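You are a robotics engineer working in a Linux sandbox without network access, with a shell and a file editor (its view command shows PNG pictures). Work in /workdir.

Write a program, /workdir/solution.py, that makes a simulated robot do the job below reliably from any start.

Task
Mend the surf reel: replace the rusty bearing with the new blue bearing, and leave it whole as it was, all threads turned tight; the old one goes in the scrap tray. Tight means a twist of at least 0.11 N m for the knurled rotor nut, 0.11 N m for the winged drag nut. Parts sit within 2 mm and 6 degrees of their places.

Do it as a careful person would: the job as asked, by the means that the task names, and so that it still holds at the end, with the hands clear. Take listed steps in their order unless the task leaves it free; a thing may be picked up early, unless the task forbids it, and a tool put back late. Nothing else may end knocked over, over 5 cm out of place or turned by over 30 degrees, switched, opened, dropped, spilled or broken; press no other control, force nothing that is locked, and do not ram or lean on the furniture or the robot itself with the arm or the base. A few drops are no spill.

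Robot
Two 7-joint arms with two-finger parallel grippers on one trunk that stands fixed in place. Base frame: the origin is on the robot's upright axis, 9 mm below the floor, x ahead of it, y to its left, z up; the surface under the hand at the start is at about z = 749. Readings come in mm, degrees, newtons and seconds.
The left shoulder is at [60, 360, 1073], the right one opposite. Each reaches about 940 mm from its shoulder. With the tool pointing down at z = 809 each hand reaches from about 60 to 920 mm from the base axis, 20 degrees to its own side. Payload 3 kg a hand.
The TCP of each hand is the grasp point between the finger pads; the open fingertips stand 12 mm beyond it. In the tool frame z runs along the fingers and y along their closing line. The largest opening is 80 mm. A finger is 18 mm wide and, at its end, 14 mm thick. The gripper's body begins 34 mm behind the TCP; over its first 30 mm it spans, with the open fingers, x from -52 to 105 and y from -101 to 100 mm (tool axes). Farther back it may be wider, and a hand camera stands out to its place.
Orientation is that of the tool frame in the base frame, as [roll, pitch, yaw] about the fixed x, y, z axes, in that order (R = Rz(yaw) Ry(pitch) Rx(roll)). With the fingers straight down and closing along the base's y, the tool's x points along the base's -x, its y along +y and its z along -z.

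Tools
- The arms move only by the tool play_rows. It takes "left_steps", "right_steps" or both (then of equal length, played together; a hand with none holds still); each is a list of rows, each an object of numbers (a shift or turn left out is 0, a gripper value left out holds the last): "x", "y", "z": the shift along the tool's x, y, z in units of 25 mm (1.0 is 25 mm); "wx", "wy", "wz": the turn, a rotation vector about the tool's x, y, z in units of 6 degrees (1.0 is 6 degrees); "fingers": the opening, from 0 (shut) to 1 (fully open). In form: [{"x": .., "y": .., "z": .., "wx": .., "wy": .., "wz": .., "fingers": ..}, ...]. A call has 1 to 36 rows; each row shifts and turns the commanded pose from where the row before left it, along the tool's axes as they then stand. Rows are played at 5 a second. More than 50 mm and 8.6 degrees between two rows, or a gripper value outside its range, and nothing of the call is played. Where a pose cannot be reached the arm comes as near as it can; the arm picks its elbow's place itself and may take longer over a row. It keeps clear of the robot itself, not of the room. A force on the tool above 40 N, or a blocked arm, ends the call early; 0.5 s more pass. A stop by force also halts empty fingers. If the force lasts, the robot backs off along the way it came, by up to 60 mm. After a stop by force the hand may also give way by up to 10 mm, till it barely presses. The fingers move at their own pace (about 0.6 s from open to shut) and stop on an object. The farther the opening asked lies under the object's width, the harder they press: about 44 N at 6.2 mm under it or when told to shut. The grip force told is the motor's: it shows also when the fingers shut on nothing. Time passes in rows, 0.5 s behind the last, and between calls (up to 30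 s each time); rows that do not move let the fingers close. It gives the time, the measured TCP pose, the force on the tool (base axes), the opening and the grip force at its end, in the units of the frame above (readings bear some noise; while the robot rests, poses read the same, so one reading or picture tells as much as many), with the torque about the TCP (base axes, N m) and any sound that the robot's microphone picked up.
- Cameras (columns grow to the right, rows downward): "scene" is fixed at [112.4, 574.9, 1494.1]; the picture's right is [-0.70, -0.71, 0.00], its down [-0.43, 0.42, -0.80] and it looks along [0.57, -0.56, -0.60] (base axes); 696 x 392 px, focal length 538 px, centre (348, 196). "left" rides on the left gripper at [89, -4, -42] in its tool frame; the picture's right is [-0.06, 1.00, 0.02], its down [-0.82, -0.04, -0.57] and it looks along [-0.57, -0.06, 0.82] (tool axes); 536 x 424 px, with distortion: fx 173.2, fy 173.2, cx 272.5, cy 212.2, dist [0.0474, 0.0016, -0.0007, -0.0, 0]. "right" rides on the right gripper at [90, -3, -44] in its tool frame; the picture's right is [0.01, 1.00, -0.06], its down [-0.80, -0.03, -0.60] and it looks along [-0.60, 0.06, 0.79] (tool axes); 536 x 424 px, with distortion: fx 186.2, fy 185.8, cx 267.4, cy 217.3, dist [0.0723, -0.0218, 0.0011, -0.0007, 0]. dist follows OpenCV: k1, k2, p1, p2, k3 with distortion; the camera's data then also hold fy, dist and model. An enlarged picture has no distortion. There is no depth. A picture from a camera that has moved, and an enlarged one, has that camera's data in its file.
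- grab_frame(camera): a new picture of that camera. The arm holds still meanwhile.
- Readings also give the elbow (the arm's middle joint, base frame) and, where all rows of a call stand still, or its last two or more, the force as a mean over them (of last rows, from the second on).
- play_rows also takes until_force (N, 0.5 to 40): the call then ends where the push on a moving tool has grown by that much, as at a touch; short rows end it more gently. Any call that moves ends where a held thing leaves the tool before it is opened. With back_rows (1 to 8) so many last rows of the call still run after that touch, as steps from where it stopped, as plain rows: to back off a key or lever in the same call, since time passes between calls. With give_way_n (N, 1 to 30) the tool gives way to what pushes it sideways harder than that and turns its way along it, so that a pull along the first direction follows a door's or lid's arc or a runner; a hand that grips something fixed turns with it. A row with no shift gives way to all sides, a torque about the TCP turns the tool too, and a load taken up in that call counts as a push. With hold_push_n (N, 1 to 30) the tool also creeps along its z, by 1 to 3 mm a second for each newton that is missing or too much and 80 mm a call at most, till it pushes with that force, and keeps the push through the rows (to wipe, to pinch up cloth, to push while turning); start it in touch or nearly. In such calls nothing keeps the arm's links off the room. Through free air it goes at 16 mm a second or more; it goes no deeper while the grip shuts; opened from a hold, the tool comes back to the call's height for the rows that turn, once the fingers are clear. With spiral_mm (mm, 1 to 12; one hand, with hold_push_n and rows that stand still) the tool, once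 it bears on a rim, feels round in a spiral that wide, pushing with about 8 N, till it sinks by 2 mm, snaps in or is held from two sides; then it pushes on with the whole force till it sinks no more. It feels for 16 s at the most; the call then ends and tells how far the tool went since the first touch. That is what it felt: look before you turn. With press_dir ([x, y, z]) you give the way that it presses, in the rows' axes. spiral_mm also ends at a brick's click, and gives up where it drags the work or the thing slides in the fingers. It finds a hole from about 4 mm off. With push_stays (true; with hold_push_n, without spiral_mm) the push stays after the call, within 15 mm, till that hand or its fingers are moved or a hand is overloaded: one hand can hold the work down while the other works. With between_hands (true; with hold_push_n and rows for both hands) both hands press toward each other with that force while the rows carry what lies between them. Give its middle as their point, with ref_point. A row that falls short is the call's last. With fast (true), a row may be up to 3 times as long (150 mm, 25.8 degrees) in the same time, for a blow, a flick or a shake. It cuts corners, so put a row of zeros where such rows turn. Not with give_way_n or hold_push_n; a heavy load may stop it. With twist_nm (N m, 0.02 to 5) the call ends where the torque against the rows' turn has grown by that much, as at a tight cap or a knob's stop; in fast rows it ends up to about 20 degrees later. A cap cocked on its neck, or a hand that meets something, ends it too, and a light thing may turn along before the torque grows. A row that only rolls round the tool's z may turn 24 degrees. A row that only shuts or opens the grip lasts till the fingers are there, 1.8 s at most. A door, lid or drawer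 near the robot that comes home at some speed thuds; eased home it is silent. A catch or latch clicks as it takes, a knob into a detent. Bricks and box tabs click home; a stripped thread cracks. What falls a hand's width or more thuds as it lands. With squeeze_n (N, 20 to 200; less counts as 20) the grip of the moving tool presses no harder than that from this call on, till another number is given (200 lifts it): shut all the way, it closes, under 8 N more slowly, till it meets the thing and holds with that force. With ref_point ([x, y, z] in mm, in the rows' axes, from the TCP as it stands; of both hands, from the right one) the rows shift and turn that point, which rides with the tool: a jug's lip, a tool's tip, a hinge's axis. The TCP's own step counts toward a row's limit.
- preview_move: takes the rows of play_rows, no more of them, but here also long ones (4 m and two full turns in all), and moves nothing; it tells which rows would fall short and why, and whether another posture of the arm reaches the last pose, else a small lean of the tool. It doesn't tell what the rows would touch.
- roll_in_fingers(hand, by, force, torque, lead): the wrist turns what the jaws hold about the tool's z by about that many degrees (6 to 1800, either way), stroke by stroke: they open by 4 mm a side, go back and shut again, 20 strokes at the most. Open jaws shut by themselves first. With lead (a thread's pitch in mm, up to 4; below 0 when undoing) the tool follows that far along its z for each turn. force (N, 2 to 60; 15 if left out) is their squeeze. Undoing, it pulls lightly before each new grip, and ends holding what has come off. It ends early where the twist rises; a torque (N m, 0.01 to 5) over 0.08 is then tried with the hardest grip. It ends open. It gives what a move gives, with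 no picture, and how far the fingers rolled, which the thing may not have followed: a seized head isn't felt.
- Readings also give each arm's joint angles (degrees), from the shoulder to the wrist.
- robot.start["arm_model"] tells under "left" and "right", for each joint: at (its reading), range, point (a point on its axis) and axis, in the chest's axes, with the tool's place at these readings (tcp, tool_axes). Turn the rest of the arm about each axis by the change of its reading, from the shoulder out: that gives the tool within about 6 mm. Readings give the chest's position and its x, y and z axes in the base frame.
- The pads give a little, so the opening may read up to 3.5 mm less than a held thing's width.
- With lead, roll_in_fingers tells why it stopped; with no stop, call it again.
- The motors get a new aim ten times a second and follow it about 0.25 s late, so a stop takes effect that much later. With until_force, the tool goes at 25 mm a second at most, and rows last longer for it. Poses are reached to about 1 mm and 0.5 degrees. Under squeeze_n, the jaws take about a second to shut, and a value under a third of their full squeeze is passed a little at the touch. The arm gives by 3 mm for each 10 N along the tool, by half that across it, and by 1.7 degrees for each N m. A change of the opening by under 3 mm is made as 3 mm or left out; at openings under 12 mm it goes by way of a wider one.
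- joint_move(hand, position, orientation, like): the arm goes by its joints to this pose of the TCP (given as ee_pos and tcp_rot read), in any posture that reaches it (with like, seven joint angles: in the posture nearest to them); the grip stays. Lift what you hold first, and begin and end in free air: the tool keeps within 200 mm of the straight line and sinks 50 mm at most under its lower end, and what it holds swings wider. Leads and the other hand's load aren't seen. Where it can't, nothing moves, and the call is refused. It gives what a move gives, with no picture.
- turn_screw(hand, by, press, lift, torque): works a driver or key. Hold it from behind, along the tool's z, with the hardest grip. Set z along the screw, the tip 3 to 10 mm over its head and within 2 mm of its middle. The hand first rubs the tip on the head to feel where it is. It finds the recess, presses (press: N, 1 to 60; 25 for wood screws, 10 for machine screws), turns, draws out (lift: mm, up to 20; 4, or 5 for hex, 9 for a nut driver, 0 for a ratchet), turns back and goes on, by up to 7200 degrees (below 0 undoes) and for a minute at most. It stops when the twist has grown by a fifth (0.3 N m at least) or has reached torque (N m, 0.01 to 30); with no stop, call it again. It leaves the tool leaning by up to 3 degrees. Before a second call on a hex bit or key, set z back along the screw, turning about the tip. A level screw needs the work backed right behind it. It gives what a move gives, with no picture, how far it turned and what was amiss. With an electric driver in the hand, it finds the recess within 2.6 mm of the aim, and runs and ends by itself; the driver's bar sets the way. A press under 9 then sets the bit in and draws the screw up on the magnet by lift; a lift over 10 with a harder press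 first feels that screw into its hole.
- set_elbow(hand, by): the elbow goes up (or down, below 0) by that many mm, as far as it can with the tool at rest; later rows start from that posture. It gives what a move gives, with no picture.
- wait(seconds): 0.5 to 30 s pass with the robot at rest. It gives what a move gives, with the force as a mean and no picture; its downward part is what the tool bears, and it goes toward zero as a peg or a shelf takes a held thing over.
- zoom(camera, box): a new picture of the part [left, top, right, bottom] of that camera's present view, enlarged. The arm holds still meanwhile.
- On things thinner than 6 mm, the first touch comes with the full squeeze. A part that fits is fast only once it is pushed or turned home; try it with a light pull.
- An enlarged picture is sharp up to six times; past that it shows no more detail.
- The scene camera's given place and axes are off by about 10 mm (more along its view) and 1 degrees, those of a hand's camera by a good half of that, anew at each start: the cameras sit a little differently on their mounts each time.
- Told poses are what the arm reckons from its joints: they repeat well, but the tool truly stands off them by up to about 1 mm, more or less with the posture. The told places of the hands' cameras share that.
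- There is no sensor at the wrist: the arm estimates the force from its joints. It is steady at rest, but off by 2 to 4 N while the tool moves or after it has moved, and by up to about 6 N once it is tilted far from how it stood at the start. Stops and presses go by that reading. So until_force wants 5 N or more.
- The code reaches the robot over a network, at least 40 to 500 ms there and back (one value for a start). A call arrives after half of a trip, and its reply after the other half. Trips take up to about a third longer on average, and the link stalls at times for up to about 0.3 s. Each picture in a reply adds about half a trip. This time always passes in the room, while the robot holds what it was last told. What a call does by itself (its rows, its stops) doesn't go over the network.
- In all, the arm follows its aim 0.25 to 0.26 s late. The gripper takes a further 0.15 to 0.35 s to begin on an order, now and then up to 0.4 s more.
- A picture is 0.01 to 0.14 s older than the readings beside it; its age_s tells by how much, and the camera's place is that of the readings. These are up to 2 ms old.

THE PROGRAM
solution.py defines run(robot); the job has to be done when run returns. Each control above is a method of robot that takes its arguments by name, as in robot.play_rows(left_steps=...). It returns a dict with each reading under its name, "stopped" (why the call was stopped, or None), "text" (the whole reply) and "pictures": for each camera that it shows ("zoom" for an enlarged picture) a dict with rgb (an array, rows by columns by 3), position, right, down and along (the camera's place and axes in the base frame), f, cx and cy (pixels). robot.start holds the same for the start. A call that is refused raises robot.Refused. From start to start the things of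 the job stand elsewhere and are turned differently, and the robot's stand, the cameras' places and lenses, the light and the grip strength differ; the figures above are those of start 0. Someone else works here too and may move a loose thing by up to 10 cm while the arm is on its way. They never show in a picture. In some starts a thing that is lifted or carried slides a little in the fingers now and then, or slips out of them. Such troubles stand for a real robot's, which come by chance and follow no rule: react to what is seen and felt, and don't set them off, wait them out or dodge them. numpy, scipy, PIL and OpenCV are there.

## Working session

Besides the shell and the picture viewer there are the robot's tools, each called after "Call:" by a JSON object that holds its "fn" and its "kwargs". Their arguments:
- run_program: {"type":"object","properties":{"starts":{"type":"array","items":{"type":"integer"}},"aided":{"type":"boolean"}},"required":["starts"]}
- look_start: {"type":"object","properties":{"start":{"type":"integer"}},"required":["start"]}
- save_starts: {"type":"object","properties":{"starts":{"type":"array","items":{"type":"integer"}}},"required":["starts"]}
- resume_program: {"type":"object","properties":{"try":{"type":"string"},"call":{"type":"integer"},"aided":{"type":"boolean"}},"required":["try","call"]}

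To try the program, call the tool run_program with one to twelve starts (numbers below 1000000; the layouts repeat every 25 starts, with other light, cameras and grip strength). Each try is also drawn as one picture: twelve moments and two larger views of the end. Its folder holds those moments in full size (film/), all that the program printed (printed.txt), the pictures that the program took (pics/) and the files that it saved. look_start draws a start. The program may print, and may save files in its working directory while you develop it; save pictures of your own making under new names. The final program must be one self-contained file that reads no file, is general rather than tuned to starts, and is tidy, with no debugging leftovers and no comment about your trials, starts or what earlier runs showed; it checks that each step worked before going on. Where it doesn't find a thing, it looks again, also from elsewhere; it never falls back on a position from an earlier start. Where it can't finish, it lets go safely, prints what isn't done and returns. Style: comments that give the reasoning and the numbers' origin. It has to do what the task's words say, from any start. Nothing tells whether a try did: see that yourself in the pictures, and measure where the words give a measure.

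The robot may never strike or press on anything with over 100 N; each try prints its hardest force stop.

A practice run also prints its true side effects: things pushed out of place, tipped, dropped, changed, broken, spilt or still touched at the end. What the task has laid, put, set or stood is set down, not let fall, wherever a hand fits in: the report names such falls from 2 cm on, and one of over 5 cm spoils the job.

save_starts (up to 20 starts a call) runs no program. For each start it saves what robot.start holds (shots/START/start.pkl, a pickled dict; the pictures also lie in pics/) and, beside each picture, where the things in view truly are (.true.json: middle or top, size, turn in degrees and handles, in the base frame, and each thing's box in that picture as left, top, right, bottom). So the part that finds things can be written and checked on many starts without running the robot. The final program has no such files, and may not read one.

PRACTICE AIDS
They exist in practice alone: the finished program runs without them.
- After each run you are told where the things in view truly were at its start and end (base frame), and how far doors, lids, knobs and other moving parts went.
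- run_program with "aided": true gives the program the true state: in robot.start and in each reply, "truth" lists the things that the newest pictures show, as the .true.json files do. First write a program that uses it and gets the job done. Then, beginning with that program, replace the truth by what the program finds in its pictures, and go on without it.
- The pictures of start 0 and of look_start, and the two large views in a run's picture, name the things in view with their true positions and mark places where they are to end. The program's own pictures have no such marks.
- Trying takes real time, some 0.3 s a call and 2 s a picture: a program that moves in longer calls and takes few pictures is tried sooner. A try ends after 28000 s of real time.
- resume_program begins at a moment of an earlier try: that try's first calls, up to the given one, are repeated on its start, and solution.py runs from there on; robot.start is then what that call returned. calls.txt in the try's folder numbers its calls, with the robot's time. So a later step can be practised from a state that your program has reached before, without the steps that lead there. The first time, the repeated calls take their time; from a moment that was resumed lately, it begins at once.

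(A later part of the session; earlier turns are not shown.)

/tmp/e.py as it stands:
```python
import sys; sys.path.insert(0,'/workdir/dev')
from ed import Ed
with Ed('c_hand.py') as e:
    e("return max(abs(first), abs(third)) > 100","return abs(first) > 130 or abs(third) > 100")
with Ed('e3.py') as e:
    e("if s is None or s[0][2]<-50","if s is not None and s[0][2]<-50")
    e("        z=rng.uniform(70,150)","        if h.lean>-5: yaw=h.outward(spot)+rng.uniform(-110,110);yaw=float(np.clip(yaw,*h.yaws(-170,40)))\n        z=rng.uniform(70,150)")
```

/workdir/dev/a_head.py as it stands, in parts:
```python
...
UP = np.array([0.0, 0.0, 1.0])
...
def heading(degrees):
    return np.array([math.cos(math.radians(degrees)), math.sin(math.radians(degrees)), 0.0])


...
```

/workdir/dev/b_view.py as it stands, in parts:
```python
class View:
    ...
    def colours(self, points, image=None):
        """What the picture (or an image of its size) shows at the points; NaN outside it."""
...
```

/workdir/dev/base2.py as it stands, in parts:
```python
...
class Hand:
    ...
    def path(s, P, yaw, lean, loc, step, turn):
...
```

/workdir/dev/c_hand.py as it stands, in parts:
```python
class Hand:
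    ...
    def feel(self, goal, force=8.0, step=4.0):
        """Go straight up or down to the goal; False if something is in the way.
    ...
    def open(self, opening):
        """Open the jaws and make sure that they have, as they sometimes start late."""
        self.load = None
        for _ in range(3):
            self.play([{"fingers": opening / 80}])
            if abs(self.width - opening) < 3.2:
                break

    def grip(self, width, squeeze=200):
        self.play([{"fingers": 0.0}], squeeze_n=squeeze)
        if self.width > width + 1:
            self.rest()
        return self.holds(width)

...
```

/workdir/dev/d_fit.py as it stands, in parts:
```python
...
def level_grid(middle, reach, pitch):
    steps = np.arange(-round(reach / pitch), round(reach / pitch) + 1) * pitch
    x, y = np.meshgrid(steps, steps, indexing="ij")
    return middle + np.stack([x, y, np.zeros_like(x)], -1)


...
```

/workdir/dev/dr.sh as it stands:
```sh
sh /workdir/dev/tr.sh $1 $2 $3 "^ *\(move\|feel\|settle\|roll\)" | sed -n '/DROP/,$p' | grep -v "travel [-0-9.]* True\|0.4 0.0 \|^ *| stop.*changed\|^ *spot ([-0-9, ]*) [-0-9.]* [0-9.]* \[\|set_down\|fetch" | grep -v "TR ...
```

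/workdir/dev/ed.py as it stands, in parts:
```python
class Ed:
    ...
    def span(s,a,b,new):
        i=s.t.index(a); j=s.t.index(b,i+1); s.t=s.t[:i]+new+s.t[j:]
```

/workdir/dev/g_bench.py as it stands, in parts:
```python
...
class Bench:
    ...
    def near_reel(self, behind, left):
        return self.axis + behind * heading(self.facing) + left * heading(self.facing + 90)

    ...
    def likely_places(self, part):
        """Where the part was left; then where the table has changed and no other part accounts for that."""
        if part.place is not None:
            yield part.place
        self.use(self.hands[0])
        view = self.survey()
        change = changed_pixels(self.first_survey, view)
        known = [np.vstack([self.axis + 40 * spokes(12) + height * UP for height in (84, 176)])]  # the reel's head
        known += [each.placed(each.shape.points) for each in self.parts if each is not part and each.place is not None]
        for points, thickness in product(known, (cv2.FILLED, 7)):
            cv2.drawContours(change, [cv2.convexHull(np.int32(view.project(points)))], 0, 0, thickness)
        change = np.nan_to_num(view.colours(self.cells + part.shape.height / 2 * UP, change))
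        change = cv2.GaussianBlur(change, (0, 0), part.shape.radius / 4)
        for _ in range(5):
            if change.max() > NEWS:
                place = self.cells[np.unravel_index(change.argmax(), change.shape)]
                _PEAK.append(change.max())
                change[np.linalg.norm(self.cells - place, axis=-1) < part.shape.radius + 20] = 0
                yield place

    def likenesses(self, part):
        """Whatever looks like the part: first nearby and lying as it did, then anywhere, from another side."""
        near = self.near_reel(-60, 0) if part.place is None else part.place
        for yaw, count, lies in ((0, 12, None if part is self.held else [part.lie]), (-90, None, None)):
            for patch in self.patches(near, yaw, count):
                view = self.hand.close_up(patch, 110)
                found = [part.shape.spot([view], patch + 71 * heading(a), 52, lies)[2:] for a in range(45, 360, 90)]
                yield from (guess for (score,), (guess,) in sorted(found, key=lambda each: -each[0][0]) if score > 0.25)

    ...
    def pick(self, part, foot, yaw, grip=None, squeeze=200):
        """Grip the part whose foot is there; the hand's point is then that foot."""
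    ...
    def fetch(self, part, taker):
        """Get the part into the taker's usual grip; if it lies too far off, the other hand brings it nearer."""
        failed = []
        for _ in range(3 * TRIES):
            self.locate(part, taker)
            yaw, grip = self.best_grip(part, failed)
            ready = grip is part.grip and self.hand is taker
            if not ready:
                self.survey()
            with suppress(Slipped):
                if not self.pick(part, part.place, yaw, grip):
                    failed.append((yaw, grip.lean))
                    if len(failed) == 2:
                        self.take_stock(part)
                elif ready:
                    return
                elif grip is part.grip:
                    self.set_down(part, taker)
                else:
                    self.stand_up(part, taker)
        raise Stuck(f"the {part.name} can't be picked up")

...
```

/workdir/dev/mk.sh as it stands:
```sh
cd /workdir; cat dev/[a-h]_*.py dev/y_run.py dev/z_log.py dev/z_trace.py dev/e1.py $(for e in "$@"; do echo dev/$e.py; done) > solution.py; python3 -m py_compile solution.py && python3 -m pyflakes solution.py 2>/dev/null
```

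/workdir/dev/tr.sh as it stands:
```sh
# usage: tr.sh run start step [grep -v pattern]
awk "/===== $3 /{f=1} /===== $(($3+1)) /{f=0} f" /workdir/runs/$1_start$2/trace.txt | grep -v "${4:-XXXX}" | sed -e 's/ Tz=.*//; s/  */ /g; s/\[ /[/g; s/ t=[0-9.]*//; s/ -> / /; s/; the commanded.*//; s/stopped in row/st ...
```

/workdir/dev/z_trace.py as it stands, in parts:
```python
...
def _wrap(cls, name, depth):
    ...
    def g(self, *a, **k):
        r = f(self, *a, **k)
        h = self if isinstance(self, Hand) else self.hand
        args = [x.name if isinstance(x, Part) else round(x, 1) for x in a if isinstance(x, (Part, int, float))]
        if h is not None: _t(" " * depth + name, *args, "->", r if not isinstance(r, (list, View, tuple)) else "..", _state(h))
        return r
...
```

```bash
cd /workdir && python3 - <<'E'
import sys;sys.path.insert(0,'/workdir/dev'); from ed import Ed
with Ed('g_bench.py') as e:
    e('''        change = cv2.GaussianBlur(change, (0, 0), part.shape.radius / 4)
''','''        change[(self.cells - self.axis) @ heading(self.facing) > 220] = 0  # the leaflet, and the hand's own fingers
        change = cv2.GaussianBlur(change, (0, 0), part.shape.radius / 3.5)
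''')
E
python3 /tmp/a.py 065_start10{1,2,4,7,8} 065_start110 | awk '{printf "%s |", $0} /^[a-z]/{print ""}' | sed 's/  */ /g'
```

```text
drag nut |
 101 3 0 4 0.070 [] | 101 8 0 3 0.069 [] | 101 10 0 3 0.068 [] | 102 3 0 2 0.089 0.009 [-382. 312.] | 102 8 0 2 0.085 0.031 [ 182. -395.] | 102 10 0 2 0.085 [] | 104 3 0 4 0.085 0.013 [112. 290.] | 104 8 0 5 0.082 [] | 104 10 0 5 0.081 [] | 107 3 0 2 0.066 [] | 107 8 0 3 0.069 0.011 [ 18. -400.] | 107 10 0 3 0.069 [] | 108 3 0 4 0.107 [] | 108 8 0 3 0.106 0.053 [-205. -388.] | 108 10 0 3 0.107 0.012 [160. 400.] | 110 3 0 6 0.072 0.007 [-330. 50.] | 110 8 0 4 0.073 0.032 [-335. -30.] | 110 10 0 6 0.071 0.008 [140. 285.] |spool |
 101 8 0 7 0.022 [] | 101 10 0 5 0.023 [] | 102 8 0 15 0.043 0.024 [ 90. -400.] | 102 10 0 15 0.044 [] | 104 8 0 13 0.039 [] | 104 10 0 14 0.039 [] | 107 8 0 12 0.047 [] | 107 10 0 10 0.047 [] | 108 8 1 13 0.044 0.061 [-165. -400.] | 108 10 0 11 0.044 [] | 110 8 0 9 0.026 0.009 [-328. -10.] | 110 10 0 9 0.028 [] |shim |
 101 8 0 0 0.053 0.014 [-335. 17.] | 101 10 0 0 0.054 0.005 [-242. 90.] | 102 8 0 2 0.070 0.050 [ 188. -400.] | 102 10 0 0 0.072 0.005 [115. 252.] | 104 8 0 2 0.066 0.009 [112. 340.] | 104 10 0 2 0.063 0.012 [ -48. -400.] | 107 8 0 2 0.059 0.022 [ 22. -400.] | 107 10 0 4 0.058 0.011 [ 22. -400.] | 108 8 2 0 0.083 0.092 [-210. -398.] | 108 10 0 0 0.081 0.009 [-42. -42.] | 110 8 0 0 0.057 0.037 [-338. -52.] | 110 10 0 0 0.054 0.017 [148. 288.] |clicker gear |
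 101 8 0 0 0.047 0.021 [-338. 15.] | 101 10 0 0 0.048 0.008 [112. 240.] | 102 8 3 325 0.042 0.056 [ 188. -392.] | 102 10 0 0 0.032 0.008 [115. 250.] | 104 8 0 2 0.094 0.015 [112. 340.] | 104 10 0 4 0.103 0.017 [ -48. -400.] | 107 8 0 0 0.147 0.028 [ 22. -400.] | 107 10 0 0 0.139 0.013 [ 25. -398.] | 108 8 0 0 0.126 0.107 [-208. -392.] | 108 10 0 0 0.137 0.014 [-45. -42.] | 110 8 0 2 0.054 0.048 [-338. -58.] | 110 10 0 0 0.049 0.029 [148. 288.] |rotor nut |
 101 8 0 0 0.100 0.011 [-332. 45.] | 101 10 0 0 0.096 0.005 [-242. 90.] | 102 8 0 2 0.108 0.043 [ 182. -390.] | 102 10 0 2 0.110 0.005 [112. 250.] | 104 8 0 2 0.086 0.009 [108. 335.] | 104 10 0 2 0.083 0.011 [118. 288.] | 107 8 0 0 0.079 0.018 [ 20. -392.] | 107 10 0 2 0.081 0.009 [ 20. -388.] | 108 8 0 0 0.127 0.081 [-208. -388.] | 108 10 0 0 0.121 0.019 [162. 400.] | 110 8 0 0 0.104 0.046 [-332. -10.] | 110 10 0 0 0.099 0.018 [142. 285.] |rotor |
 101 10 0 6 0.027 [] | 102 10 0 2 0.033 [] | 104 10 0 6 0.032 [] | 107 10 0 8 0.036 [] | 108 10 0 6 0.035 [] | 110 10 0 15 0.039 0.014 [-145. -252.] |retainer |
 101 10 0 0 0.084 [] | 102 10 0 0 0.083 [] | 104 10 0 2 0.088 0.008 [118. 295.] | 107 10 0 2 0.084 0.006 [ 22. -400.] | 108 10 0 0 0.116 0.007 [162. 400.] | 110 10 0 2 0.066 0.009 [145. 288.] |
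```

```bash
cd /workdir && python3 - <<'E'
import sys;sys.path.insert(0,'/workdir/dev'); from ed import Ed
with Ed('g_bench.py') as e:
    e.span('        change = np.nan_to_num(view.colours(self.cells + part','    def likenesses','''        cells = level_grid(self.near_reel(-50, 0), 350, 2.5)[32:-32]  # beyond, the robot sees itself
        change = np.nan_to_num(view.colours(cells + part.shape.height / 2 * UP, change))
        change = cv2.GaussianBlur(change, (0, 0), part.shape.radius / 3.5) * math.sqrt(part.shape.radius)
        for _ in range(6):
            if change.max() > 0.07:  # parts give 0.09 to 0.45, what hasn't moved mostly under 0.05
                place = cells[np.unravel_index(change.argmax(), change.shape)]
                change[np.linalg.norm(cells - place, axis=-1) < part.shape.radius + 20] = 0
                yield place

''')
    e('''                if not self.pick(part, part.place, yaw, grip):
                    failed.append((yaw, grip.lean))
''','''                if not (self.pick(part, part.place, yaw, grip) and self.hand.feel(self.hand.aim + 12 * UP, force=12)):
                    self.hand.open(grip.opening)
                    failed.append((yaw, grip.lean))
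''')
with Ed('z_trace.py') as e:
    e('r if not isinstance(r, (list, View, tuple)) else ".."','r if not isinstance(r, (list, View, tuple)) else round(r[0], 2) if name == "sight" else ".."')
E
sed -n '/def fetch/,/def take_stock/p' dev/g_bench.py; sh dev/mk.sh e3
```

```text
    def fetch(self, part, taker):
        """Get the part into the taker's usual grip; if it lies too far off, the other hand brings it nearer."""
        failed = []
        for _ in range(3 * TRIES):
            self.locate(part, taker)
            yaw, grip = self.best_grip(part, failed)
            ready = grip is part.grip and self.hand is taker
            if not ready:
                self.survey()
            with suppress(Slipped):
                if not (self.pick(part, part.place, yaw, grip) and self.hand.feel(self.hand.aim + 12 * UP, force=12)):
                    self.hand.open(grip.opening)
                    failed.append((yaw, grip.lean))
                    if len(failed) == 2:
                        self.take_stock(part)
                elif ready:
                    return
                elif grip is part.grip:
                    self.set_down(part, taker)
                else:
                    self.stand_up(part, taker)
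        raise Stuck(f"the {part.name} can't be picked up")

    def take_stock(self, but):
```

Call:
{"fn": "run_program", "kwargs": {"starts": [126,127,128,131], "aided": true}}

```text
start 126: the program ran to its end; ended at 1670 s after 767 calls; force stops 0; side effects: none; picture: runs/066_start126/film.png
truly, at the start (base frame, mm): blue bearing middle [498.0, 0.0, 746.0], turned 30.0 degrees; surf reel rotor middle [630.0, 60.0, 852.0], turned -93.0 degrees; surf reel spool middle [621.0, 60.0, 873.0], turned -93.0 degrees; winged drag nut middle [621.0, 60.0, 907.0], turned 178.0 degrees; scrap tray top [599.0, -73.0, 744.0], turned -78.0 degrees; red pawl middle [629.0, 322.0, 744.0], turned 52.0 degrees; pawl spring middle [669.0, 310.0, 744.0], turned 170.0 degrees; scrap tray middle [599.0, -73.0, 751.0], turned -78.0 degrees; red pawl middle [651.0, 398.0, 744.0], turned -54.0 degrees
truly, at the end (base frame, mm): blue bearing middle [471.0, 311.0, 746.0], turned 9.0 degrees; bearing retainer middle [393.0, 1.0, 745.0], turned -121.0 degrees; surf reel rotor middle [489.0, -130.0, 768.0], turned -91.0 degrees; clicker gear middle [462.0, 231.0, 743.0], turned -2.0 degrees; red spool shim middle [502.0, 180.0, 743.0], turned 51.0 degrees; surf reel spool middle [386.0, 77.0, 765.0], turned 21.0 degrees; knurled rotor nut middle [511.0, 261.0, 747.0], turned 81.0 degrees; winged drag nut middle [501.0, 110.0, 750.0], turned -180.0 degrees; rusty bearing middle [411.0, 271.0, 746.0], turned -11.0 degrees; scrap tray top [599.0, -73.0, 744.0], turned -78.0 degrees; brass drive gear middle [398.0, -544.0, 745.0], turned -80.0 degrees; twin grip handle middle [463.0, -639.0, 755.0], turned -54.0 degrees; pinion gear middle [479.0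, -545.0, 748.0], turned -120.0 degrees
axis [621.6  60.3 741.4] slack 0.47 178.0 -3.5 left
drag nut ([-66, 91, 8], 133) -> ([-121, 50, 9], 0) 113 s
!! 365.4 03 spool heard: thud
spool None -> ([-231, 30, 24], 0) 161 s
shim ([-149, 57, 2], 0) -> ([-120, 120, 2], 0) 50 s
!! 671.1 06 gear heard: thud
clicker gear ([-163, 174, 7], 90) -> ([-160, 171, 2], 0) 162 s
!! 1130.2 07 nut heard: thud
rotor nut ([-16, 217, 6], 0) -> ([-111, 201, 6], 0) 51 s
!! 1242.7 08 rotor heard: thud
rotor ([-197, -90, 27], 0) -> ([-133, -190, 27], 0) 55 s
retainer ([-190, 123, 4], 0) -> ([-229, -59, 4], 0) 58 s
!! 1492.5 10 bearing heard: thud
rusty bearing ([-210, 146, 5], 0) -> ([-211, 211, 5], 0) 48 s
blue bearing ([-64, 253, 5], 0) -> ([-151, 251, 5], 0) 63 s

start 127: the program ran to its end; ended at 2868 s after 1494 calls; force stops 4, the hardest at 40 N; side effects: none; picture: runs/066_start127/film.png
truly, at the start (base frame, mm): blue bearing middle [625.0, -136.0, 742.0], turned 97.0 degrees; surf reel rotor middle [755.0, -117.0, 849.0], turned -91.0 degrees; surf reel spool middle [746.0, -117.0, 869.0], turned -91.0 degrees; winged drag nut middle [746.0, -117.0, 904.0], turned 61.0 degrees; scrap tray top [743.0, -273.0, 741.0], turned -87.0 degrees; red pawl middle [723.0, 106.0, 741.0], turned 62.0 degrees; bronze click wheel middle [674.0, 273.0, 740.0], turned -59.0 degrees; pawl spring middle [762.0, 146.0, 741.0], turned 160.0 degrees
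truly, at the end (base frame, mm): 
axis [ 746.5 -117.5  737.4] slack 0.47 61.0 -1.5 right
!! 181.6 02 nut heard: thud
!! 212.6 02 nut right hand out of reach, approached as far as the 
drag nut ([115, -89, 9], 133) FAILED Stuck("the drag nut can't be picked up") ([115, -89, 9], 133)
!! 516.2 03 spool heard: thud
spool ([-111, 24, 30], 167) -> ([-250, -59, 24], 0) 283 s
!! 850.0 05 shim heard: thud
shim ([-99, -97, 2], 0) -> ([-120, 51, 2], 0) 46 s
clicker gear ([-112, -115, 3], 0) -> ([-161, -130, 3], 0) 44 s
!! 1238.3 07 nut heard: thud
rotor nut ([-170, 74, 10], 90) -> ([-121, -180, 6], 0) 202 s
!! 1488.4 08 rotor heard: thud
!! 1674.7 08 rotor stopped in row 4 (right hand): the force on the to
!! 1713.8 08 rotor stopped in row 3 (right hand): the force on the to
!! 1854.1 08 rotor stopped in row 3 (right hand): the force on the to
!! 1963.0 08 rotor stopped in row 4 (right hand): the force on the to
rotor ([-187, -27, 25], 117) FAILED Stuck("the rotor can't be picked up") ([-187, -27, 25], 117)
!! 2031.2 09 retainer heard: thud
retainer ([-92, 88, 17], 90) -> ([-181, 91, 5], 0) 198 s
!! 2309.8 10 bearing heard: thud
rusty bearing ([-211, -164, 5], 0) -> ([-120, 131, 5], 0) 48 s
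!! 2397.9 10 bearing heard: thud
blue bearing ([-70, 372, 11], 90) -> None 456 s

start 128: the program ran to its end; ended at 2315 s after 1164 calls; force stops 0; side effects: none; picture: runs/066_start128/film.png
truly, at the start (base frame, mm): blue bearing middle [540.0, 142.0, 739.0], turned 134.0 degrees; surf reel rotor middle [661.0, 46.0, 845.0], turned -95.0 degrees; surf reel spool middle [652.0, 47.0, 866.0], turned -95.0 degrees; winged drag nut middle [652.0, 47.0, 901.0], turned -116.0 degrees; scrap tray top [618.0, -129.0, 737.0], turned -114.0 degrees; scrap tray middle [618.0, -129.0, 744.0], turned -114.0 degrees; surf reel leaflet middle [934.0, -76.0, 866.0], turned -105.0 degrees; gear cover middle [657.0, -419.0, 752.0], turned -130.0 degrees
truly, at the end (base frame, mm): blue bearing middle [534.0, 106.0, 739.0], turned -48.0 degrees; bearing retainer middle [413.0, 87.0, 738.0], turned -120.0 degrees; surf reel rotor middle [441.0, -83.0, 761.0], turned -90.0 degrees; clicker gear middle [533.0, 7.0, 736.0], turned -17.0 degrees; red spool shim middle [548.0, 45.0, 736.0], turned 137.0 degrees; surf reel spool middle [463.0, 247.0, 758.0], turned -120.0 degrees; knurled rotor nut middle [472.0, 49.0, 744.0], turned -135.0 degrees; winged drag nut middle [480.0, 163.0, 743.0], turned 164.0 degrees; rusty bearing middle [541.0, 347.0, 739.0], turned -36.0 degrees; scrap tray top [618.0, -129.0, 737.0], turned -114.0 degrees
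axis [652.6  47.  733.5] slack 0.90 64.0 -5.0 left
drag nut ([22, 108, 9], 0) -> ([-170, 69, 9], 0) 167 s
!! 401.3 03 spool heard: thud
spool None -> ([-190, 200, 24], 0) 146 s
!! 601.1 05 shim heard: thud
shim ([-62, -9, 3], 180) -> None 98 s
clicker gear None -> None 46 s
rotor nut ([96, 218, 11], 90) FAILED Stuck("the rotor nut can't be picked up") ([-181, 2, 11], 90)
rotor ([-52, 174, 28], 0) -> ([-212, -130, 28], 0) 54 s
!! 1693.4 09 retainer heard: thud
retainer None -> ([-240, 40, 5], 0) 214 s
!! 1994.7 10 bearing heard: thud
rusty bearing ([-88, 243, 6], 0) -> ([-111, 300, 6], 0) 45 s
blue bearing ([120, 316, 6], 180) -> ([-119, 59, 6], 180) 217 s

start 131: the program ran to its end; ended at 1056 s after 557 calls; force stops 0; side effects: none; picture: runs/066_start131/film.png
truly, at the start (base frame, mm): blue bearing middle [640.0, 92.0, 745.0], turned 73.0 degrees; surf reel rotor middle [538.0, 3.0, 852.0], turned -92.0 degrees; surf reel spool middle [530.0, 4.0, 872.0], turned -92.0 degrees; winged drag nut middle [530.0, 4.0, 907.0], turned 86.0 degrees; scrap tray top [476.0, -134.0, 743.0], turned -118.0 degrees; scrap tray middle [476.0, -134.0, 751.0], turned -118.0 degrees; surf reel leaflet middle [849.0, -36.0, 872.0], turned -86.0 degrees; gear cover middle [577.0, -469.0, 759.0], turned -142.0 degrees; pawl spring middle [555.0, 265.0, 744.0], turned -150.0 degrees; red pawl middle [487.0, 296.0, 744.0], turned -14.0 degrees
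truly, at the end (base frame, mm): blue bearing middle [640.0, 92.0, 745.0], turned 73.0 degrees; surf reel rotor middle [538.0, 3.0, 852.0], turned -92.0 degrees; clicker gear middle [522.0, 34.0, 753.0], turned -69.0 degrees; red spool shim middle [410.0, -27.0, 742.0], turned 51.0 degrees; surf reel spool middle [371.0, 122.0, 764.0], turned -79.0 degrees; knurled rotor nut middle [530.0, 4.0, 852.0], turned -92.0 degrees; winged drag nut middle [410.0, 44.0, 749.0], turned 0.0 degrees; scrap tray top [476.0, -134.0, 743.0], turned -118.0 degrees; brass drive gear middle [388.0, -600.0, 745.0], turned -76.0 degrees; pinion gear middle [452.0, -561.0, 747.0], turned -76.0 degrees; twin grip handle middle [348.0, -705.0, 755.0], turned -48.0 degrees; red sealed bearing middle [483.0, -592.0, 745.0], turned -122.0 degrees; wooden grip middle [471.0, 495.0, 752.0], turned -120.0 degrees; gear bridge middle [403.0, -472.0, 777.0], turned -96.0 degrees
axis [530.1   4.1 740.4] slack 1.51 87.0 -1.5 left
!! 180.4 02 nut heard: thud
drag nut ([-233, -44, 9], 133) -> ([-120, 40, 9], 0) 215 s
!! 426.7 03 spool heard: thud
spool ([-139, -281, 24], 0) -> ([-159, 118, 24], 0) 50 s
!! 525.1 05 shim heard: thud
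shim None -> ([-120, -31, 2], 180) 45 s
!! 604.6 06 gear heard: thud
!! 718.2 06 gear left hand out of reach, approached as far as the a
clicker gear ([-8, 30, 13], 90) FAILED Stuck("the clicker gear wasn't found") ([-8, 30, 13], 90)
!! 1044.8 07 nut left hand out of reach, approached as far as the a
STUCK take off the rotor nut Stuck("the fingers don't get to the reel")
```

```bash
cd /workdir && sh dev/dr.sh 066 127 2 | head -50; echo ------; sh dev/dr.sh 066 127 8 | grep -v "sight\|spot\|TRUTH" | head -40
```

```text
DROP drag nut ([115, -89, 9], 133)
 spot (133, 0) 349.0 0.75 0.71 [115.7 -88.9] [116.3 -89. ]
 sight drag nut 0.73 r
 | right hand out of reach, approached as far as the arm can: row 13 (row 13: the arm is stretched; short by 13.0 mm and 4.0 degrees)
 | right hand out of reach, approached as far as the arm can: row 1 (row 1: the arm is stretched; short by 12.0 mm and 3.0 degrees)
 | right hand out of reach, approached as far as the arm can: row 1 (row 1: the arm is stretched; short by 12.0 mm and 3.0 degrees)
 travel 94.0 0 48.4 False r at=[105.5 -87.4 193.2] y=91 l=-0 w=13.9
 pick drag nut 94.0 False r at=[105.5 -87.4 193.2] y=91 l=-0 w=13.9
 spot (133, 0) 346.0 0.71 0.77 [116.3 -89.2] [115.9 -89.2]
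 sight drag nut 0.74 r
 | right hand out of reach, approached as far as the arm can: row 14 (row 14: the arm is stretched; short by 12.0 mm and 4.0 degrees)
 | right hand out of reach, approached as far as the arm can: row 2 (row 2: the arm is stretched; short by 12.0 mm and 3.0 degrees)
 | right hand out of reach, approached as far as the arm can: row 2 (row 2: the arm is stretched; short by 12.0 mm and 3.0 degrees)
 travel 91.0 24 48.4 False r at=[105.9 -95. 196.3] y=88 l=0 w=47.8
 pick drag nut 91.0 False r at=[105.9 -95. 196.3] y=88 l=0 w=47.8
 spot (0, 0) 0.0 0.7 0.71 [-122. -19.7] [-121.3 -20.1]
 sight blue bearing 0.71 r
 sight_tray True r
 spot (133, 0) 348.0 0.76 0.69 [116. -88.9] [116. -89.1]
 sight drag nut 0.73 r
 | right hand out of reach, approached as far as the arm can: row 18 (row 18: the arm is stretched; short by 14.0 mm and 5.0 degrees)
 | right hand out of reach, approached as far as the arm can: row 2 (row 2: the arm is stretched; short by 14.0 mm and 5.0 degrees)
 | right hand out of reach, approached as far as the arm can: row 2 (row 2: the arm is stretched; short by 15.0 mm and 5.0 degrees)
 travel 123.0 24 48.4 False r at=[107.4 -92.9 197.9] y=118 l=-0 w=47.8
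 pick drag nut 123.0 False r at=[107.4 -92.9 197.9] y=118 l=-0 w=47.8
 spot (133, 0) 347.0 0.69 0.77 [116.2 -89.5] [115.9 -89. ]
 sight drag nut 0.73 r
 | right hand out of reach, approached as far as the arm can: row 17 (row 17: the arm is stretched; short by 14.0 mm and 5.0 degrees)
 | right hand out of reach, approached as far as the arm can: row 1 (row 1: the arm is stretched; short by 13.0 mm and 4.0 degrees)
 | right hand out of reach, approached as far as the arm can: row 1 (row 1: the arm is stretched; short by 12.0 mm and 4.0 degrees)
 travel 122.0 0 48.4 False r at=[105.7 -87.7 194.8] y=118 l=0 w=47.8
 pick drag nut 122.0 False r at=[105.7 -87.7 194.8] y=118 l=0 w=47.8
 spot (133, 0) 346.0 0.71 0.75 [116.3 -89.4] [115.9 -89. ]
 sight drag nut 0.73 r
 | right hand out of reach, approached as far as the arm can: row 13 (row 13: the arm is stretched; short by 13.0 mm and 3.0 degrees)
 | right hand out of reach, approached as far as the arm can: row 1 (row 1: the arm is stretched; short by 12.0 mm and 3.0 degrees)
 | right hand out of reach, approached as far as the arm can: row 1 (row 1: the arm is stretched; short by 12.0 mm and 3.0 degrees)
 travel 91.0 0 48.4 False r at=[105.1 -86.2 195.3] y=88 l=-0 w=47.8
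 pick drag nut 91.0 False r at=[105.1 -86.2 195.3] y=88 l=-0 w=47.8
 spot (133, 0) 348.0 0.76 0.71 [116. -88.7] [116.3 -89.3]
 sight drag nut 0.74 r
 | right hand out of reach, approached as far as the arm can: row 14 (row 14: the arm is stretched; short by 13.0 mm and 4.0 degrees)
 | right hand out of reach, approached as far as the arm can: row 2 (row 2: the arm is stretched; short by 12.0 mm and 3.0 degrees)
 | right hand out of reach, approached as far as the arm can: row 2 (row 2: the arm is stretched; short by 13.0 mm and 3.0 degrees)
 travel 93.0 24 48.4 False r at=[104.3 -94.3 197.4] y=90 l=0 w=47.8
 pick drag nut 93.0 False r at=[104.3 -94.3 197.4] y=90 l=0 w=47.8
 spot (133, 0) 346.0 0.76 0.7 [115.7 -89.1] [116.4 -89.1]
 sight drag nut 0.73 r
 | right hand out of reach, approached as far as the arm can: row 18 (row 18: the arm is stretched; short by 15.0 mm and 5.0 degrees)
 | right hand out of reach, approached as far as the arm can: row 2 (row 2: the arm is stretched; short by 14.0 mm and 5.0 degrees)
------
DROP rotor ([-187, -27, 25], 117)
 travel 110.0 24 18 True r at=[-188.7 -23. 55.1] y=110 l=24 w=18.3
 pick rotor 110.0 False r at=[-188.7 -23.3 47.8] y=110 l=24 w=18.3
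 travel 110.0 24 18 True r at=[-188.7 -24.3 54.6] y=110 l=24 w=18.3
 pick rotor 110.0 False r at=[-187.5 -25.2 48.1] y=110 l=24 w=18.3
 unwind 1009.4 None r at=[-244.4 -226.3 420.9] y=0 l=0 w=18.3
 travel -70.0 0 18 True r at=[-188.5 -25.5 50.6] y=-70 l=0 w=18.3
 | stop 4 (right hand): force passed its limit at 40 N (the readings are from after the stop)
 pick rotor -70.0 False r at=[-186.9 -23.7 45.1] y=-70 l=0 w=18.3
 travel 111.0 24 18 True r at=[-188.9 -25. 54.5] y=111 l=24 w=18.3
 | stop 3 (right hand): force passed its limit at 40 N (the readings are from after the stop)
 pick rotor 111.0 False r at=[-187.4 -25.2 48.2] y=111 l=24 w=18.3
 travel 110.0 0 18 True r at=[-187.3 -23.8 51.7] y=110 l=0 w=18.3
 pick rotor 110.0 False r at=[-187.2 -24. 45.2] y=110 l=0 w=18.3
 travel -70.0 24 18 True r at=[-188.7 -24.2 54.2] y=-70 l=24 w=18.3
 pick rotor -70.0 False r at=[-186.8 -23.9 48. ] y=-70 l=24 w=18.3
 travel 111.0 24 18 True r at=[-188.8 -24.9 54.9] y=111 l=24 w=18.3
 pick rotor 111.0 False r at=[-187.4 -23.9 48.3] y=111 l=24 w=18.3
 travel -70.0 0 18 True r at=[-188.1 -24.4 51.5] y=-70 l=0 w=18.3
 | stop 3 (right hand): force passed its limit at 40 N (the readings are from after the stop)
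 pick rotor -70.0 False r at=[-186.6 -24.6 45.2] y=-70 l=0 w=18.3
 travel 110.0 0 18 True r at=[-188.5 -23.5 50.9] y=110 l=0 w=18.3
 pick rotor 110.0 False r at=[-188.3 -24.7 45.6] y=110 l=0 w=18.3
 travel -70.0 24 18 True r at=[-187.9 -24.3 53.6] y=-70 l=24 w=18.3
 pick rotor -70.0 False r at=[-186.9 -22.8 48.2] y=-70 l=24 w=18.3
 travel 111.0 24 18 True r at=[-188.7 -24.7 54.4] y=111 l=24 w=18.3
 | stop 4 (right hand): force passed its limit at 40 N (the readings are from after the stop)
 pick rotor 111.0 False r at=[-187.1 -23.5 48.1] y=111 l=24 w=18.3
 travel -69.0 0 18 True r at=[-189. -24.7 51.6] y=-69 l=0 w=18.3
 pick rotor -69.0 False r at=[-187.6 -24.1 45.6] y=-69 l=0 w=18.3
```

```bash
cd /workdir && sh dev/dr.sh 066 128 7 | grep -v "sight" | head -48; echo -----; grep -n "out of reach" runs/066_start131/trace.txt | head -3; awk '/DROP clicker/{f=1} f' runs/066_start131/trace.txt | grep -v "spot\|TRUTH" | sed 's/ w=.* j=/ j=/; s/ nud.*//; s/  */ /g' | cut -c1-140 | head -42
```

```text
DROP rotor nut ([96, 218, 11], 90)
 spot (0, 0) 0.0 0.0 0.0 [-232.3 39.4] [-232.3 39.4]
 spot (0, 0) 0.0 0.0 0.0 [-172.3 -73.1] [-172.3 -73.1]
 spot (90, 0) 115.0 0.59 0.59 [96.1 217.7] [95.8 218.1]
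 travel -65.0 24 30.8 True l at=[95.4 218.2 24.5] y=-65 l=24 w=31.0
 pick rotor nut -65.0 False l at=[96.2 218. 8.9] y=-65 l=24 w=31.0
 TRUTH None fly reel spool [157.3 267.6 19.6] [159.3 269.6 19.6] -117.0 0
 spot (90, 0) 115.0 0.59 0.59 [96.2 217.6] [95.8 218. ]
 travel -155.0 0 24 True l at=[95.6 217.7 20.8] y=-155 l=0 w=24.0
 grip 13 200 True l at=[96. 217.6 -0.3] y=-155 l=0 w=12.8
 pick rotor nut -155.0 True l at=[96.1 217.6 -0. ] y=-155 l=0 w=12.8
 travel -135.0 0 True l at=[-179.8 -0.3 14. ] y=-135 l=0 w=12.8
 lower rotor nut -135.0 0 True l at=[-179.7 -0.9 1.3] y=-135 l=0 w=23.8
 stand_up rotor nut None l at=[-179.7 -0.9 1.3] y=-135 l=0 w=23.8
 TRUTH None knurled rotor nut [96.3 217.6 10.6] [-173.7 6.6 10.6] -136.0 90
 spot (90, 0) 134.0 0.66 0.61 [-173.4 7.1] [-173.1 7. ]
 travel -136.0 0 24 True l at=[-173.6 6.4 23. ] y=-136 l=0 w=23.8
 grip 13 200 True l at=[-173.1 6.8 -0.1] y=-136 l=0 w=12.8
 pick rotor nut -136.0 True l at=[-173. 6.8 -0. ] y=-136 l=0 w=12.8
 travel -135.0 0 True l at=[-229.7 39.5 12.4] y=-135 l=0 w=12.8
 lower rotor nut -135.0 0 True l at=[-229.7 39.7 -1.2] y=-135 l=0 w=23.8
 stand_up rotor nut None l at=[-229.7 39.7 -1.2] y=-135 l=0 w=23.8
 TRUTH None knurled rotor nut [-173.7 6.6 10.6] [-234.7 31.6 10.6] -132.0 90
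 spot (90, 0) 137.0 0.66 0.64 [-234.5 32.3] [-234.4 31.6]
 travel -133.0 0 24 True l at=[-234.1 31.7 21.7] y=-133 l=0 w=23.8
 grip 13 200 True l at=[-234.6 31.8 0.7] y=-133 l=0 w=12.8
 pick rotor nut -133.0 True l at=[-234.4 31.9 -0. ] y=-133 l=0 w=12.8
 travel -135.0 0 True l at=[-179.6 0.4 12.2] y=-135 l=0 w=12.8
 lower rotor nut -135.0 0 True l at=[-180.3 -0.2 -1. ] y=-135 l=0 w=23.8
 stand_up rotor nut None l at=[-180.3 -0.2 -1. ] y=-135 l=0 w=23.8
 TRUTH None knurled rotor nut [-234.7 31.6 10.6] [-180.7 0.6 10.6] -135.0 90
 spot (90, 0) 134.0 0.64 0.62 [-180.6 1.4] [-180.3 1. ]
 travel -136.0 0 24 True l at=[-180.2 1. 20.7] y=-136 l=0 w=23.8
 grip 13 200 True l at=[-180.4 1.1 0.3] y=-136 l=0 w=12.8
 pick rotor nut -136.0 True l at=[-180.4 1.1 -0. ] y=-136 l=0 w=12.8
 travel -135.0 0 True l at=[-229.8 39.8 11.8] y=-135 l=0 w=12.8
 lower rotor nut -135.0 0 True l at=[-230.4 39.6 -1. ] y=-135 l=0 w=23.8
 stand_up rotor nut None l at=[-230.4 39.6 -1. ] y=-135 l=0 w=23.8
 TRUTH None knurled rotor nut [-180.7 0.6 10.6] [-236.7 34.6 10.6] -135.0 90
 spot (90, 0) 134.0 0.64 0.6 [-236.9 35.4] [-236.3 35.1]
 travel -136.0 0 24 True l at=[-236.4 35. 21.4] y=-136 l=0 w=23.8
 grip 13 200 True l at=[-236.5 35. 0.4] y=-136 l=0 w=12.8
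 pick rotor nut -136.0 True l at=[-236.4 35.1 -0. ] y=-136 l=0 w=12.8
 travel -135.0 0 True l at=[-180.1 -0.1 12.6] y=-135 l=0 w=12.8
 lower rotor nut -135.0 0 True l at=[-179.8 0.2 -1.1] y=-135 l=0 w=23.8
 stand_up rotor nut None l at=[-179.8 0.2 -1.1] y=-135 l=0 w=23.8
 TRUTH None knurled rotor nut [-236.7 34.6 10.6] [-179.7 -4.4 10.6] -135.0 90
 spot (90, 0) 136.0 0.64 0.63 [-179.5 -3.8] [-179.5 -4.3]
-----
414:      | left hand out of reach, approached as far as the arm can: row 2 (row 2: the arm would meet the other arm; short by 0.0 mm and 5.0 degrees)
494:      | right hand out of reach, approached as far as the arm can: row 3 (row 3: the arm would meet the other arm; short by 0.0 mm and 16.0 degrees)
586:      | left hand out of reach, approached as far as the arm can: row 3 (row 3: the arm would meet the other arm; short by 0.0 mm and 4.0 degrees)
DROP clicker gear ([-8, 30, 13], 90)
 travel 0.0 -> True #317 t=615.9 l at=[-141.4 3.4 349.8] y=0 l=0 j=[ 26. 19. -14. 42.] err=[-1.4 -0.2 -0.2]
 travel 0 -> True #320 t=619.0 l at=[ -3.2 31.4 189.6] y=0 l=0 j=[21. 14. 14. 40.] err=[-0.7 0.1 -0.4]
 roll -180 -> True #323 t=622.6 l at=[ -3.2 31.5 190. ] y=-180 l=0 j=[ 44. -8. 18. -134.] err=[-0.8 0.2 -0. ]
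 sight clicker gear -> 0.0 #325 t=623.6 l at=[ -3.5 31.7 190.3] y=-180 l=0 j=[ 44. -8. 18. -134.] err=[-1.1 0.4 0.3]
 travel 0 -> True #326 t=630.0 l at=[-91.5 2.6 260. ] y=0 l=0 j=[35. 8. -1. 42.] err=[-1.5 0.2 -0. ]
 travel 0 -> True #329 t=636.0 l at=[ 59.4 -1.5 260.4] y=0 l=0 j=[32. 6. 22. 42.] err=[-0.6 0. 0.4]
 travel 0 -> True #332 t=642.0 l at=[-40.9 -46.2 189.5] y=0 l=0 j=[33. 12. 19. 53.] err=[-1.6 0.8 -0.5]
 roll -180 -> True #335 t=645.7 l at=[-39.7 -46.4 190.1] y=-180 l=0 j=[ 63. -15. 33. -114.] err=[-0.4 0.6 0.1]
 sight clicker gear -> 0.0 #337 t=646.7 l at=[-39.8 -46.6 190.2] y=-180 l=0 j=[ 63. -15. 33. -113.] err=[-0.5 0.4 0.2]
 travel -90 -> True #338 t=650.5 l at=[ 27.6 1.1 190.3] y=-90 l=0 j=[ 45. -6. 27. -39.] err=[-1.6 -0. 0.3]
 roll 180 -> True #341 t=654.8 l at=[ 27.6 1.2 190.2] y=90 l=0 j=[-22. 56. 21. 118.] err=[-1.6 0. 0.2]
 sight clicker gear -> 0.03 #343 t=655.8 l at=[ 27.9 1.6 190. ] y=90 l=0 j=[-22. 56. 21. 118.] err=[-1.3 0.4 -0. ]
 travel 0 -> True #344 t=659.6 l at=[ -95.6 -147.3 259.5] y=0 l=0 j=[-4. 57. 17. 52.] err=[-1.7 0.3 -0.5]
 travel 0 -> True #347 t=666.2 l at=[-86.5 153. 260.7] y=0 l=0 j=[-18. 46. -16. 32.] err=[-0.5 0.7 0.7]
 travel 0 -> True #350 t=672.6 l at=[-241.6 6.9 260.2] y=0 l=0 j=[ 1. 56. -18. 56.] err=[-1.7 0.6 0.2]
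 travel 0 -> True #353 t=679.6 l at=[ 63.4 148.7 261.1] y=0 l=0 j=[-17. 37. 8. 19.] err=[-0.5 0.4 1.1]
 travel 45 -> True #356 t=685.9 l at=[-38.1 47. 190.4] y=45 l=0 j=[-17. 53. 8. 78.] err=[-1.3 0.7 0.4]
 roll -180 -> True #359 t=689.5 l at=[-37.8 46.9 190. ] y=-135 l=0 j=[ -1. 37. 8. -100.] err=[-1. 0.7 -0. ]
 sight clicker gear -> 0.0 #361 t=690.5 l at=[-37.9 46.9 190.2] y=-135 l=0 j=[ -1. 37. 7. -99.] err=[-1.1 0.7 0.2]
 travel 0 -> True #362 t=695.7 l at=[ 54.4 -152. 259.7] y=0 l=0 j=[-17. 56. 38. 39.] err=[-1.7 -0.5 -0.3]
 travel 0 -> True #365 t=703.0 l at=[-237.3 156.5 259.5] y=0 l=0 j=[-17. 57. -43. 51.] err=[-1.3 0.3 -0.5]
 travel 0 -> True #368 t=709.7 l at=[-245.9 -143.6 259.8] y=0 l=0 j=[-4. 70. 4. 66.] err=[-2.1 0.1 -0.2]
 travel 0 -> True #371 t=715.9 l at=[-344.8 -190.2 190. ] y=0 l=0 j=[ 2. 76. 12. 77.] err=[-1.2 0.9 -0. ]
 | left hand out of reach, approached as far as the arm can: row 2 (row 2: the arm would meet the other arm; short by 0.0 mm and 5.0 degrees
 roll -180 -> False #374 t=718.2 l at=[-344.6 -190.2 190. ] y=-36 l=-0 j=[ 2. 75. 12. 42.] err=[0. 0. 0.]
 sight clicker gear -> 0.0 #376 t=719.2 l at=[-344.6 -190.2 189.9] y=-36 l=-0 j=[ 2. 75. 12. 42.] err=[-0.1 0.1 -0.1]
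 travel 0 -> True #377 t=722.0 l at=[ -99. -296.4 260.2] y=0 l=0 j=[-5. 64. 42. 59.] err=[-1.2 1.2 0.2]
 travel 0 -> True #380 t=730.2 l at=[-83.6 303.3 257.5] y=0 l=0 j=[-31. 39. -27. 20.] err=[-1.5 1. -2.5]
 travel 0 -> True #383 t=738.2 l at=[ 10.2 -247.5 260.1] y=0 l=0 j=[-11. 58. 48. 48.] err=[-0.1 1.4 0.1]
 travel -90 -> True #386 t=745.7 l at=[-91.2 3.8 258.2] y=-90 l=0 j=[ -4. 47. -1. -48.] err=[-1.2 1.4 -1.8]
 travel -180 -> True #389 t=753.3 l at=[ -8. 29.5 188.8] y=-180 l=0 j=[ -6. 41. 13. -146.] err=[-1. 0.4 -1.2]
 roll 180 -> True #392 t=756.9 l at=[ -7.9 30.4 188.5] y=0 l=0 j=[-24. 59. 14. 30.] err=[-0.9 1.2 -1.5]
 sight clicker gear -> 0.0 #394 t=757.9 l at=[ -7.6 29.9 188.8] y=0 l=0 j=[-24. 59. 14. 30.] err=[-0.6 0.7 -1.2]
 travel 0 -> True #395 t=759.9 l at=[-40.6 -47.2 189.6] y=0 l=0 j=[-23. 66. 17. 37.] err=[-1.2 0. -0.4]
 roll -180 -> True #398 t=763.5 l at=[-40.6 -47.1 189.2] y=-180 l=0 j=[ 2. 42. 16. -137.] err=[-1.1 0.2 -0.8]
 sight clicker gear -> 0.0 #400 t=764.5 l at=[-40.3 -46.8 189.1] y=-180 l=0 j=[ 2. 42. 16. -137.] err=[-0.8 0.5 -0.9]
 travel -90 -> True #401 t=768.3 l at=[ 59.7 -0.7 259.2] y=-90 l=0 j=[-13. 45. 19. -59.] err=[-0.4 0.9 -0.8]
 travel -135 -> True #404 t=774.7 l at=[-37.7 49.2 188.7] y=-135 l=0 j=[ -7. 42. 7. -101.] err=[-0.8 1.4 -1.3]
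 roll 180 -> True #407 t=778.3 l at=[-37.6 48. 188.9] y=45 l=0 j=[-20. 56. 8. 78.] err=[-0.7 0.2 -1.1]
 sight clicker gear -> 0.0 #409 t=779.3 l at=[-37.5 48.1 189. ] y=45 l=0 j=[-20. 56. 8. 77.] err=[-0.6 0.3 -1. ]
 travel 0 -> True #410 t=781.9 l at=[ 12.6 -47.3 189. ] y=0 l=0 j=[-14. 53. 23. 35.] err=[-0.8 0.8 -1. ]
```

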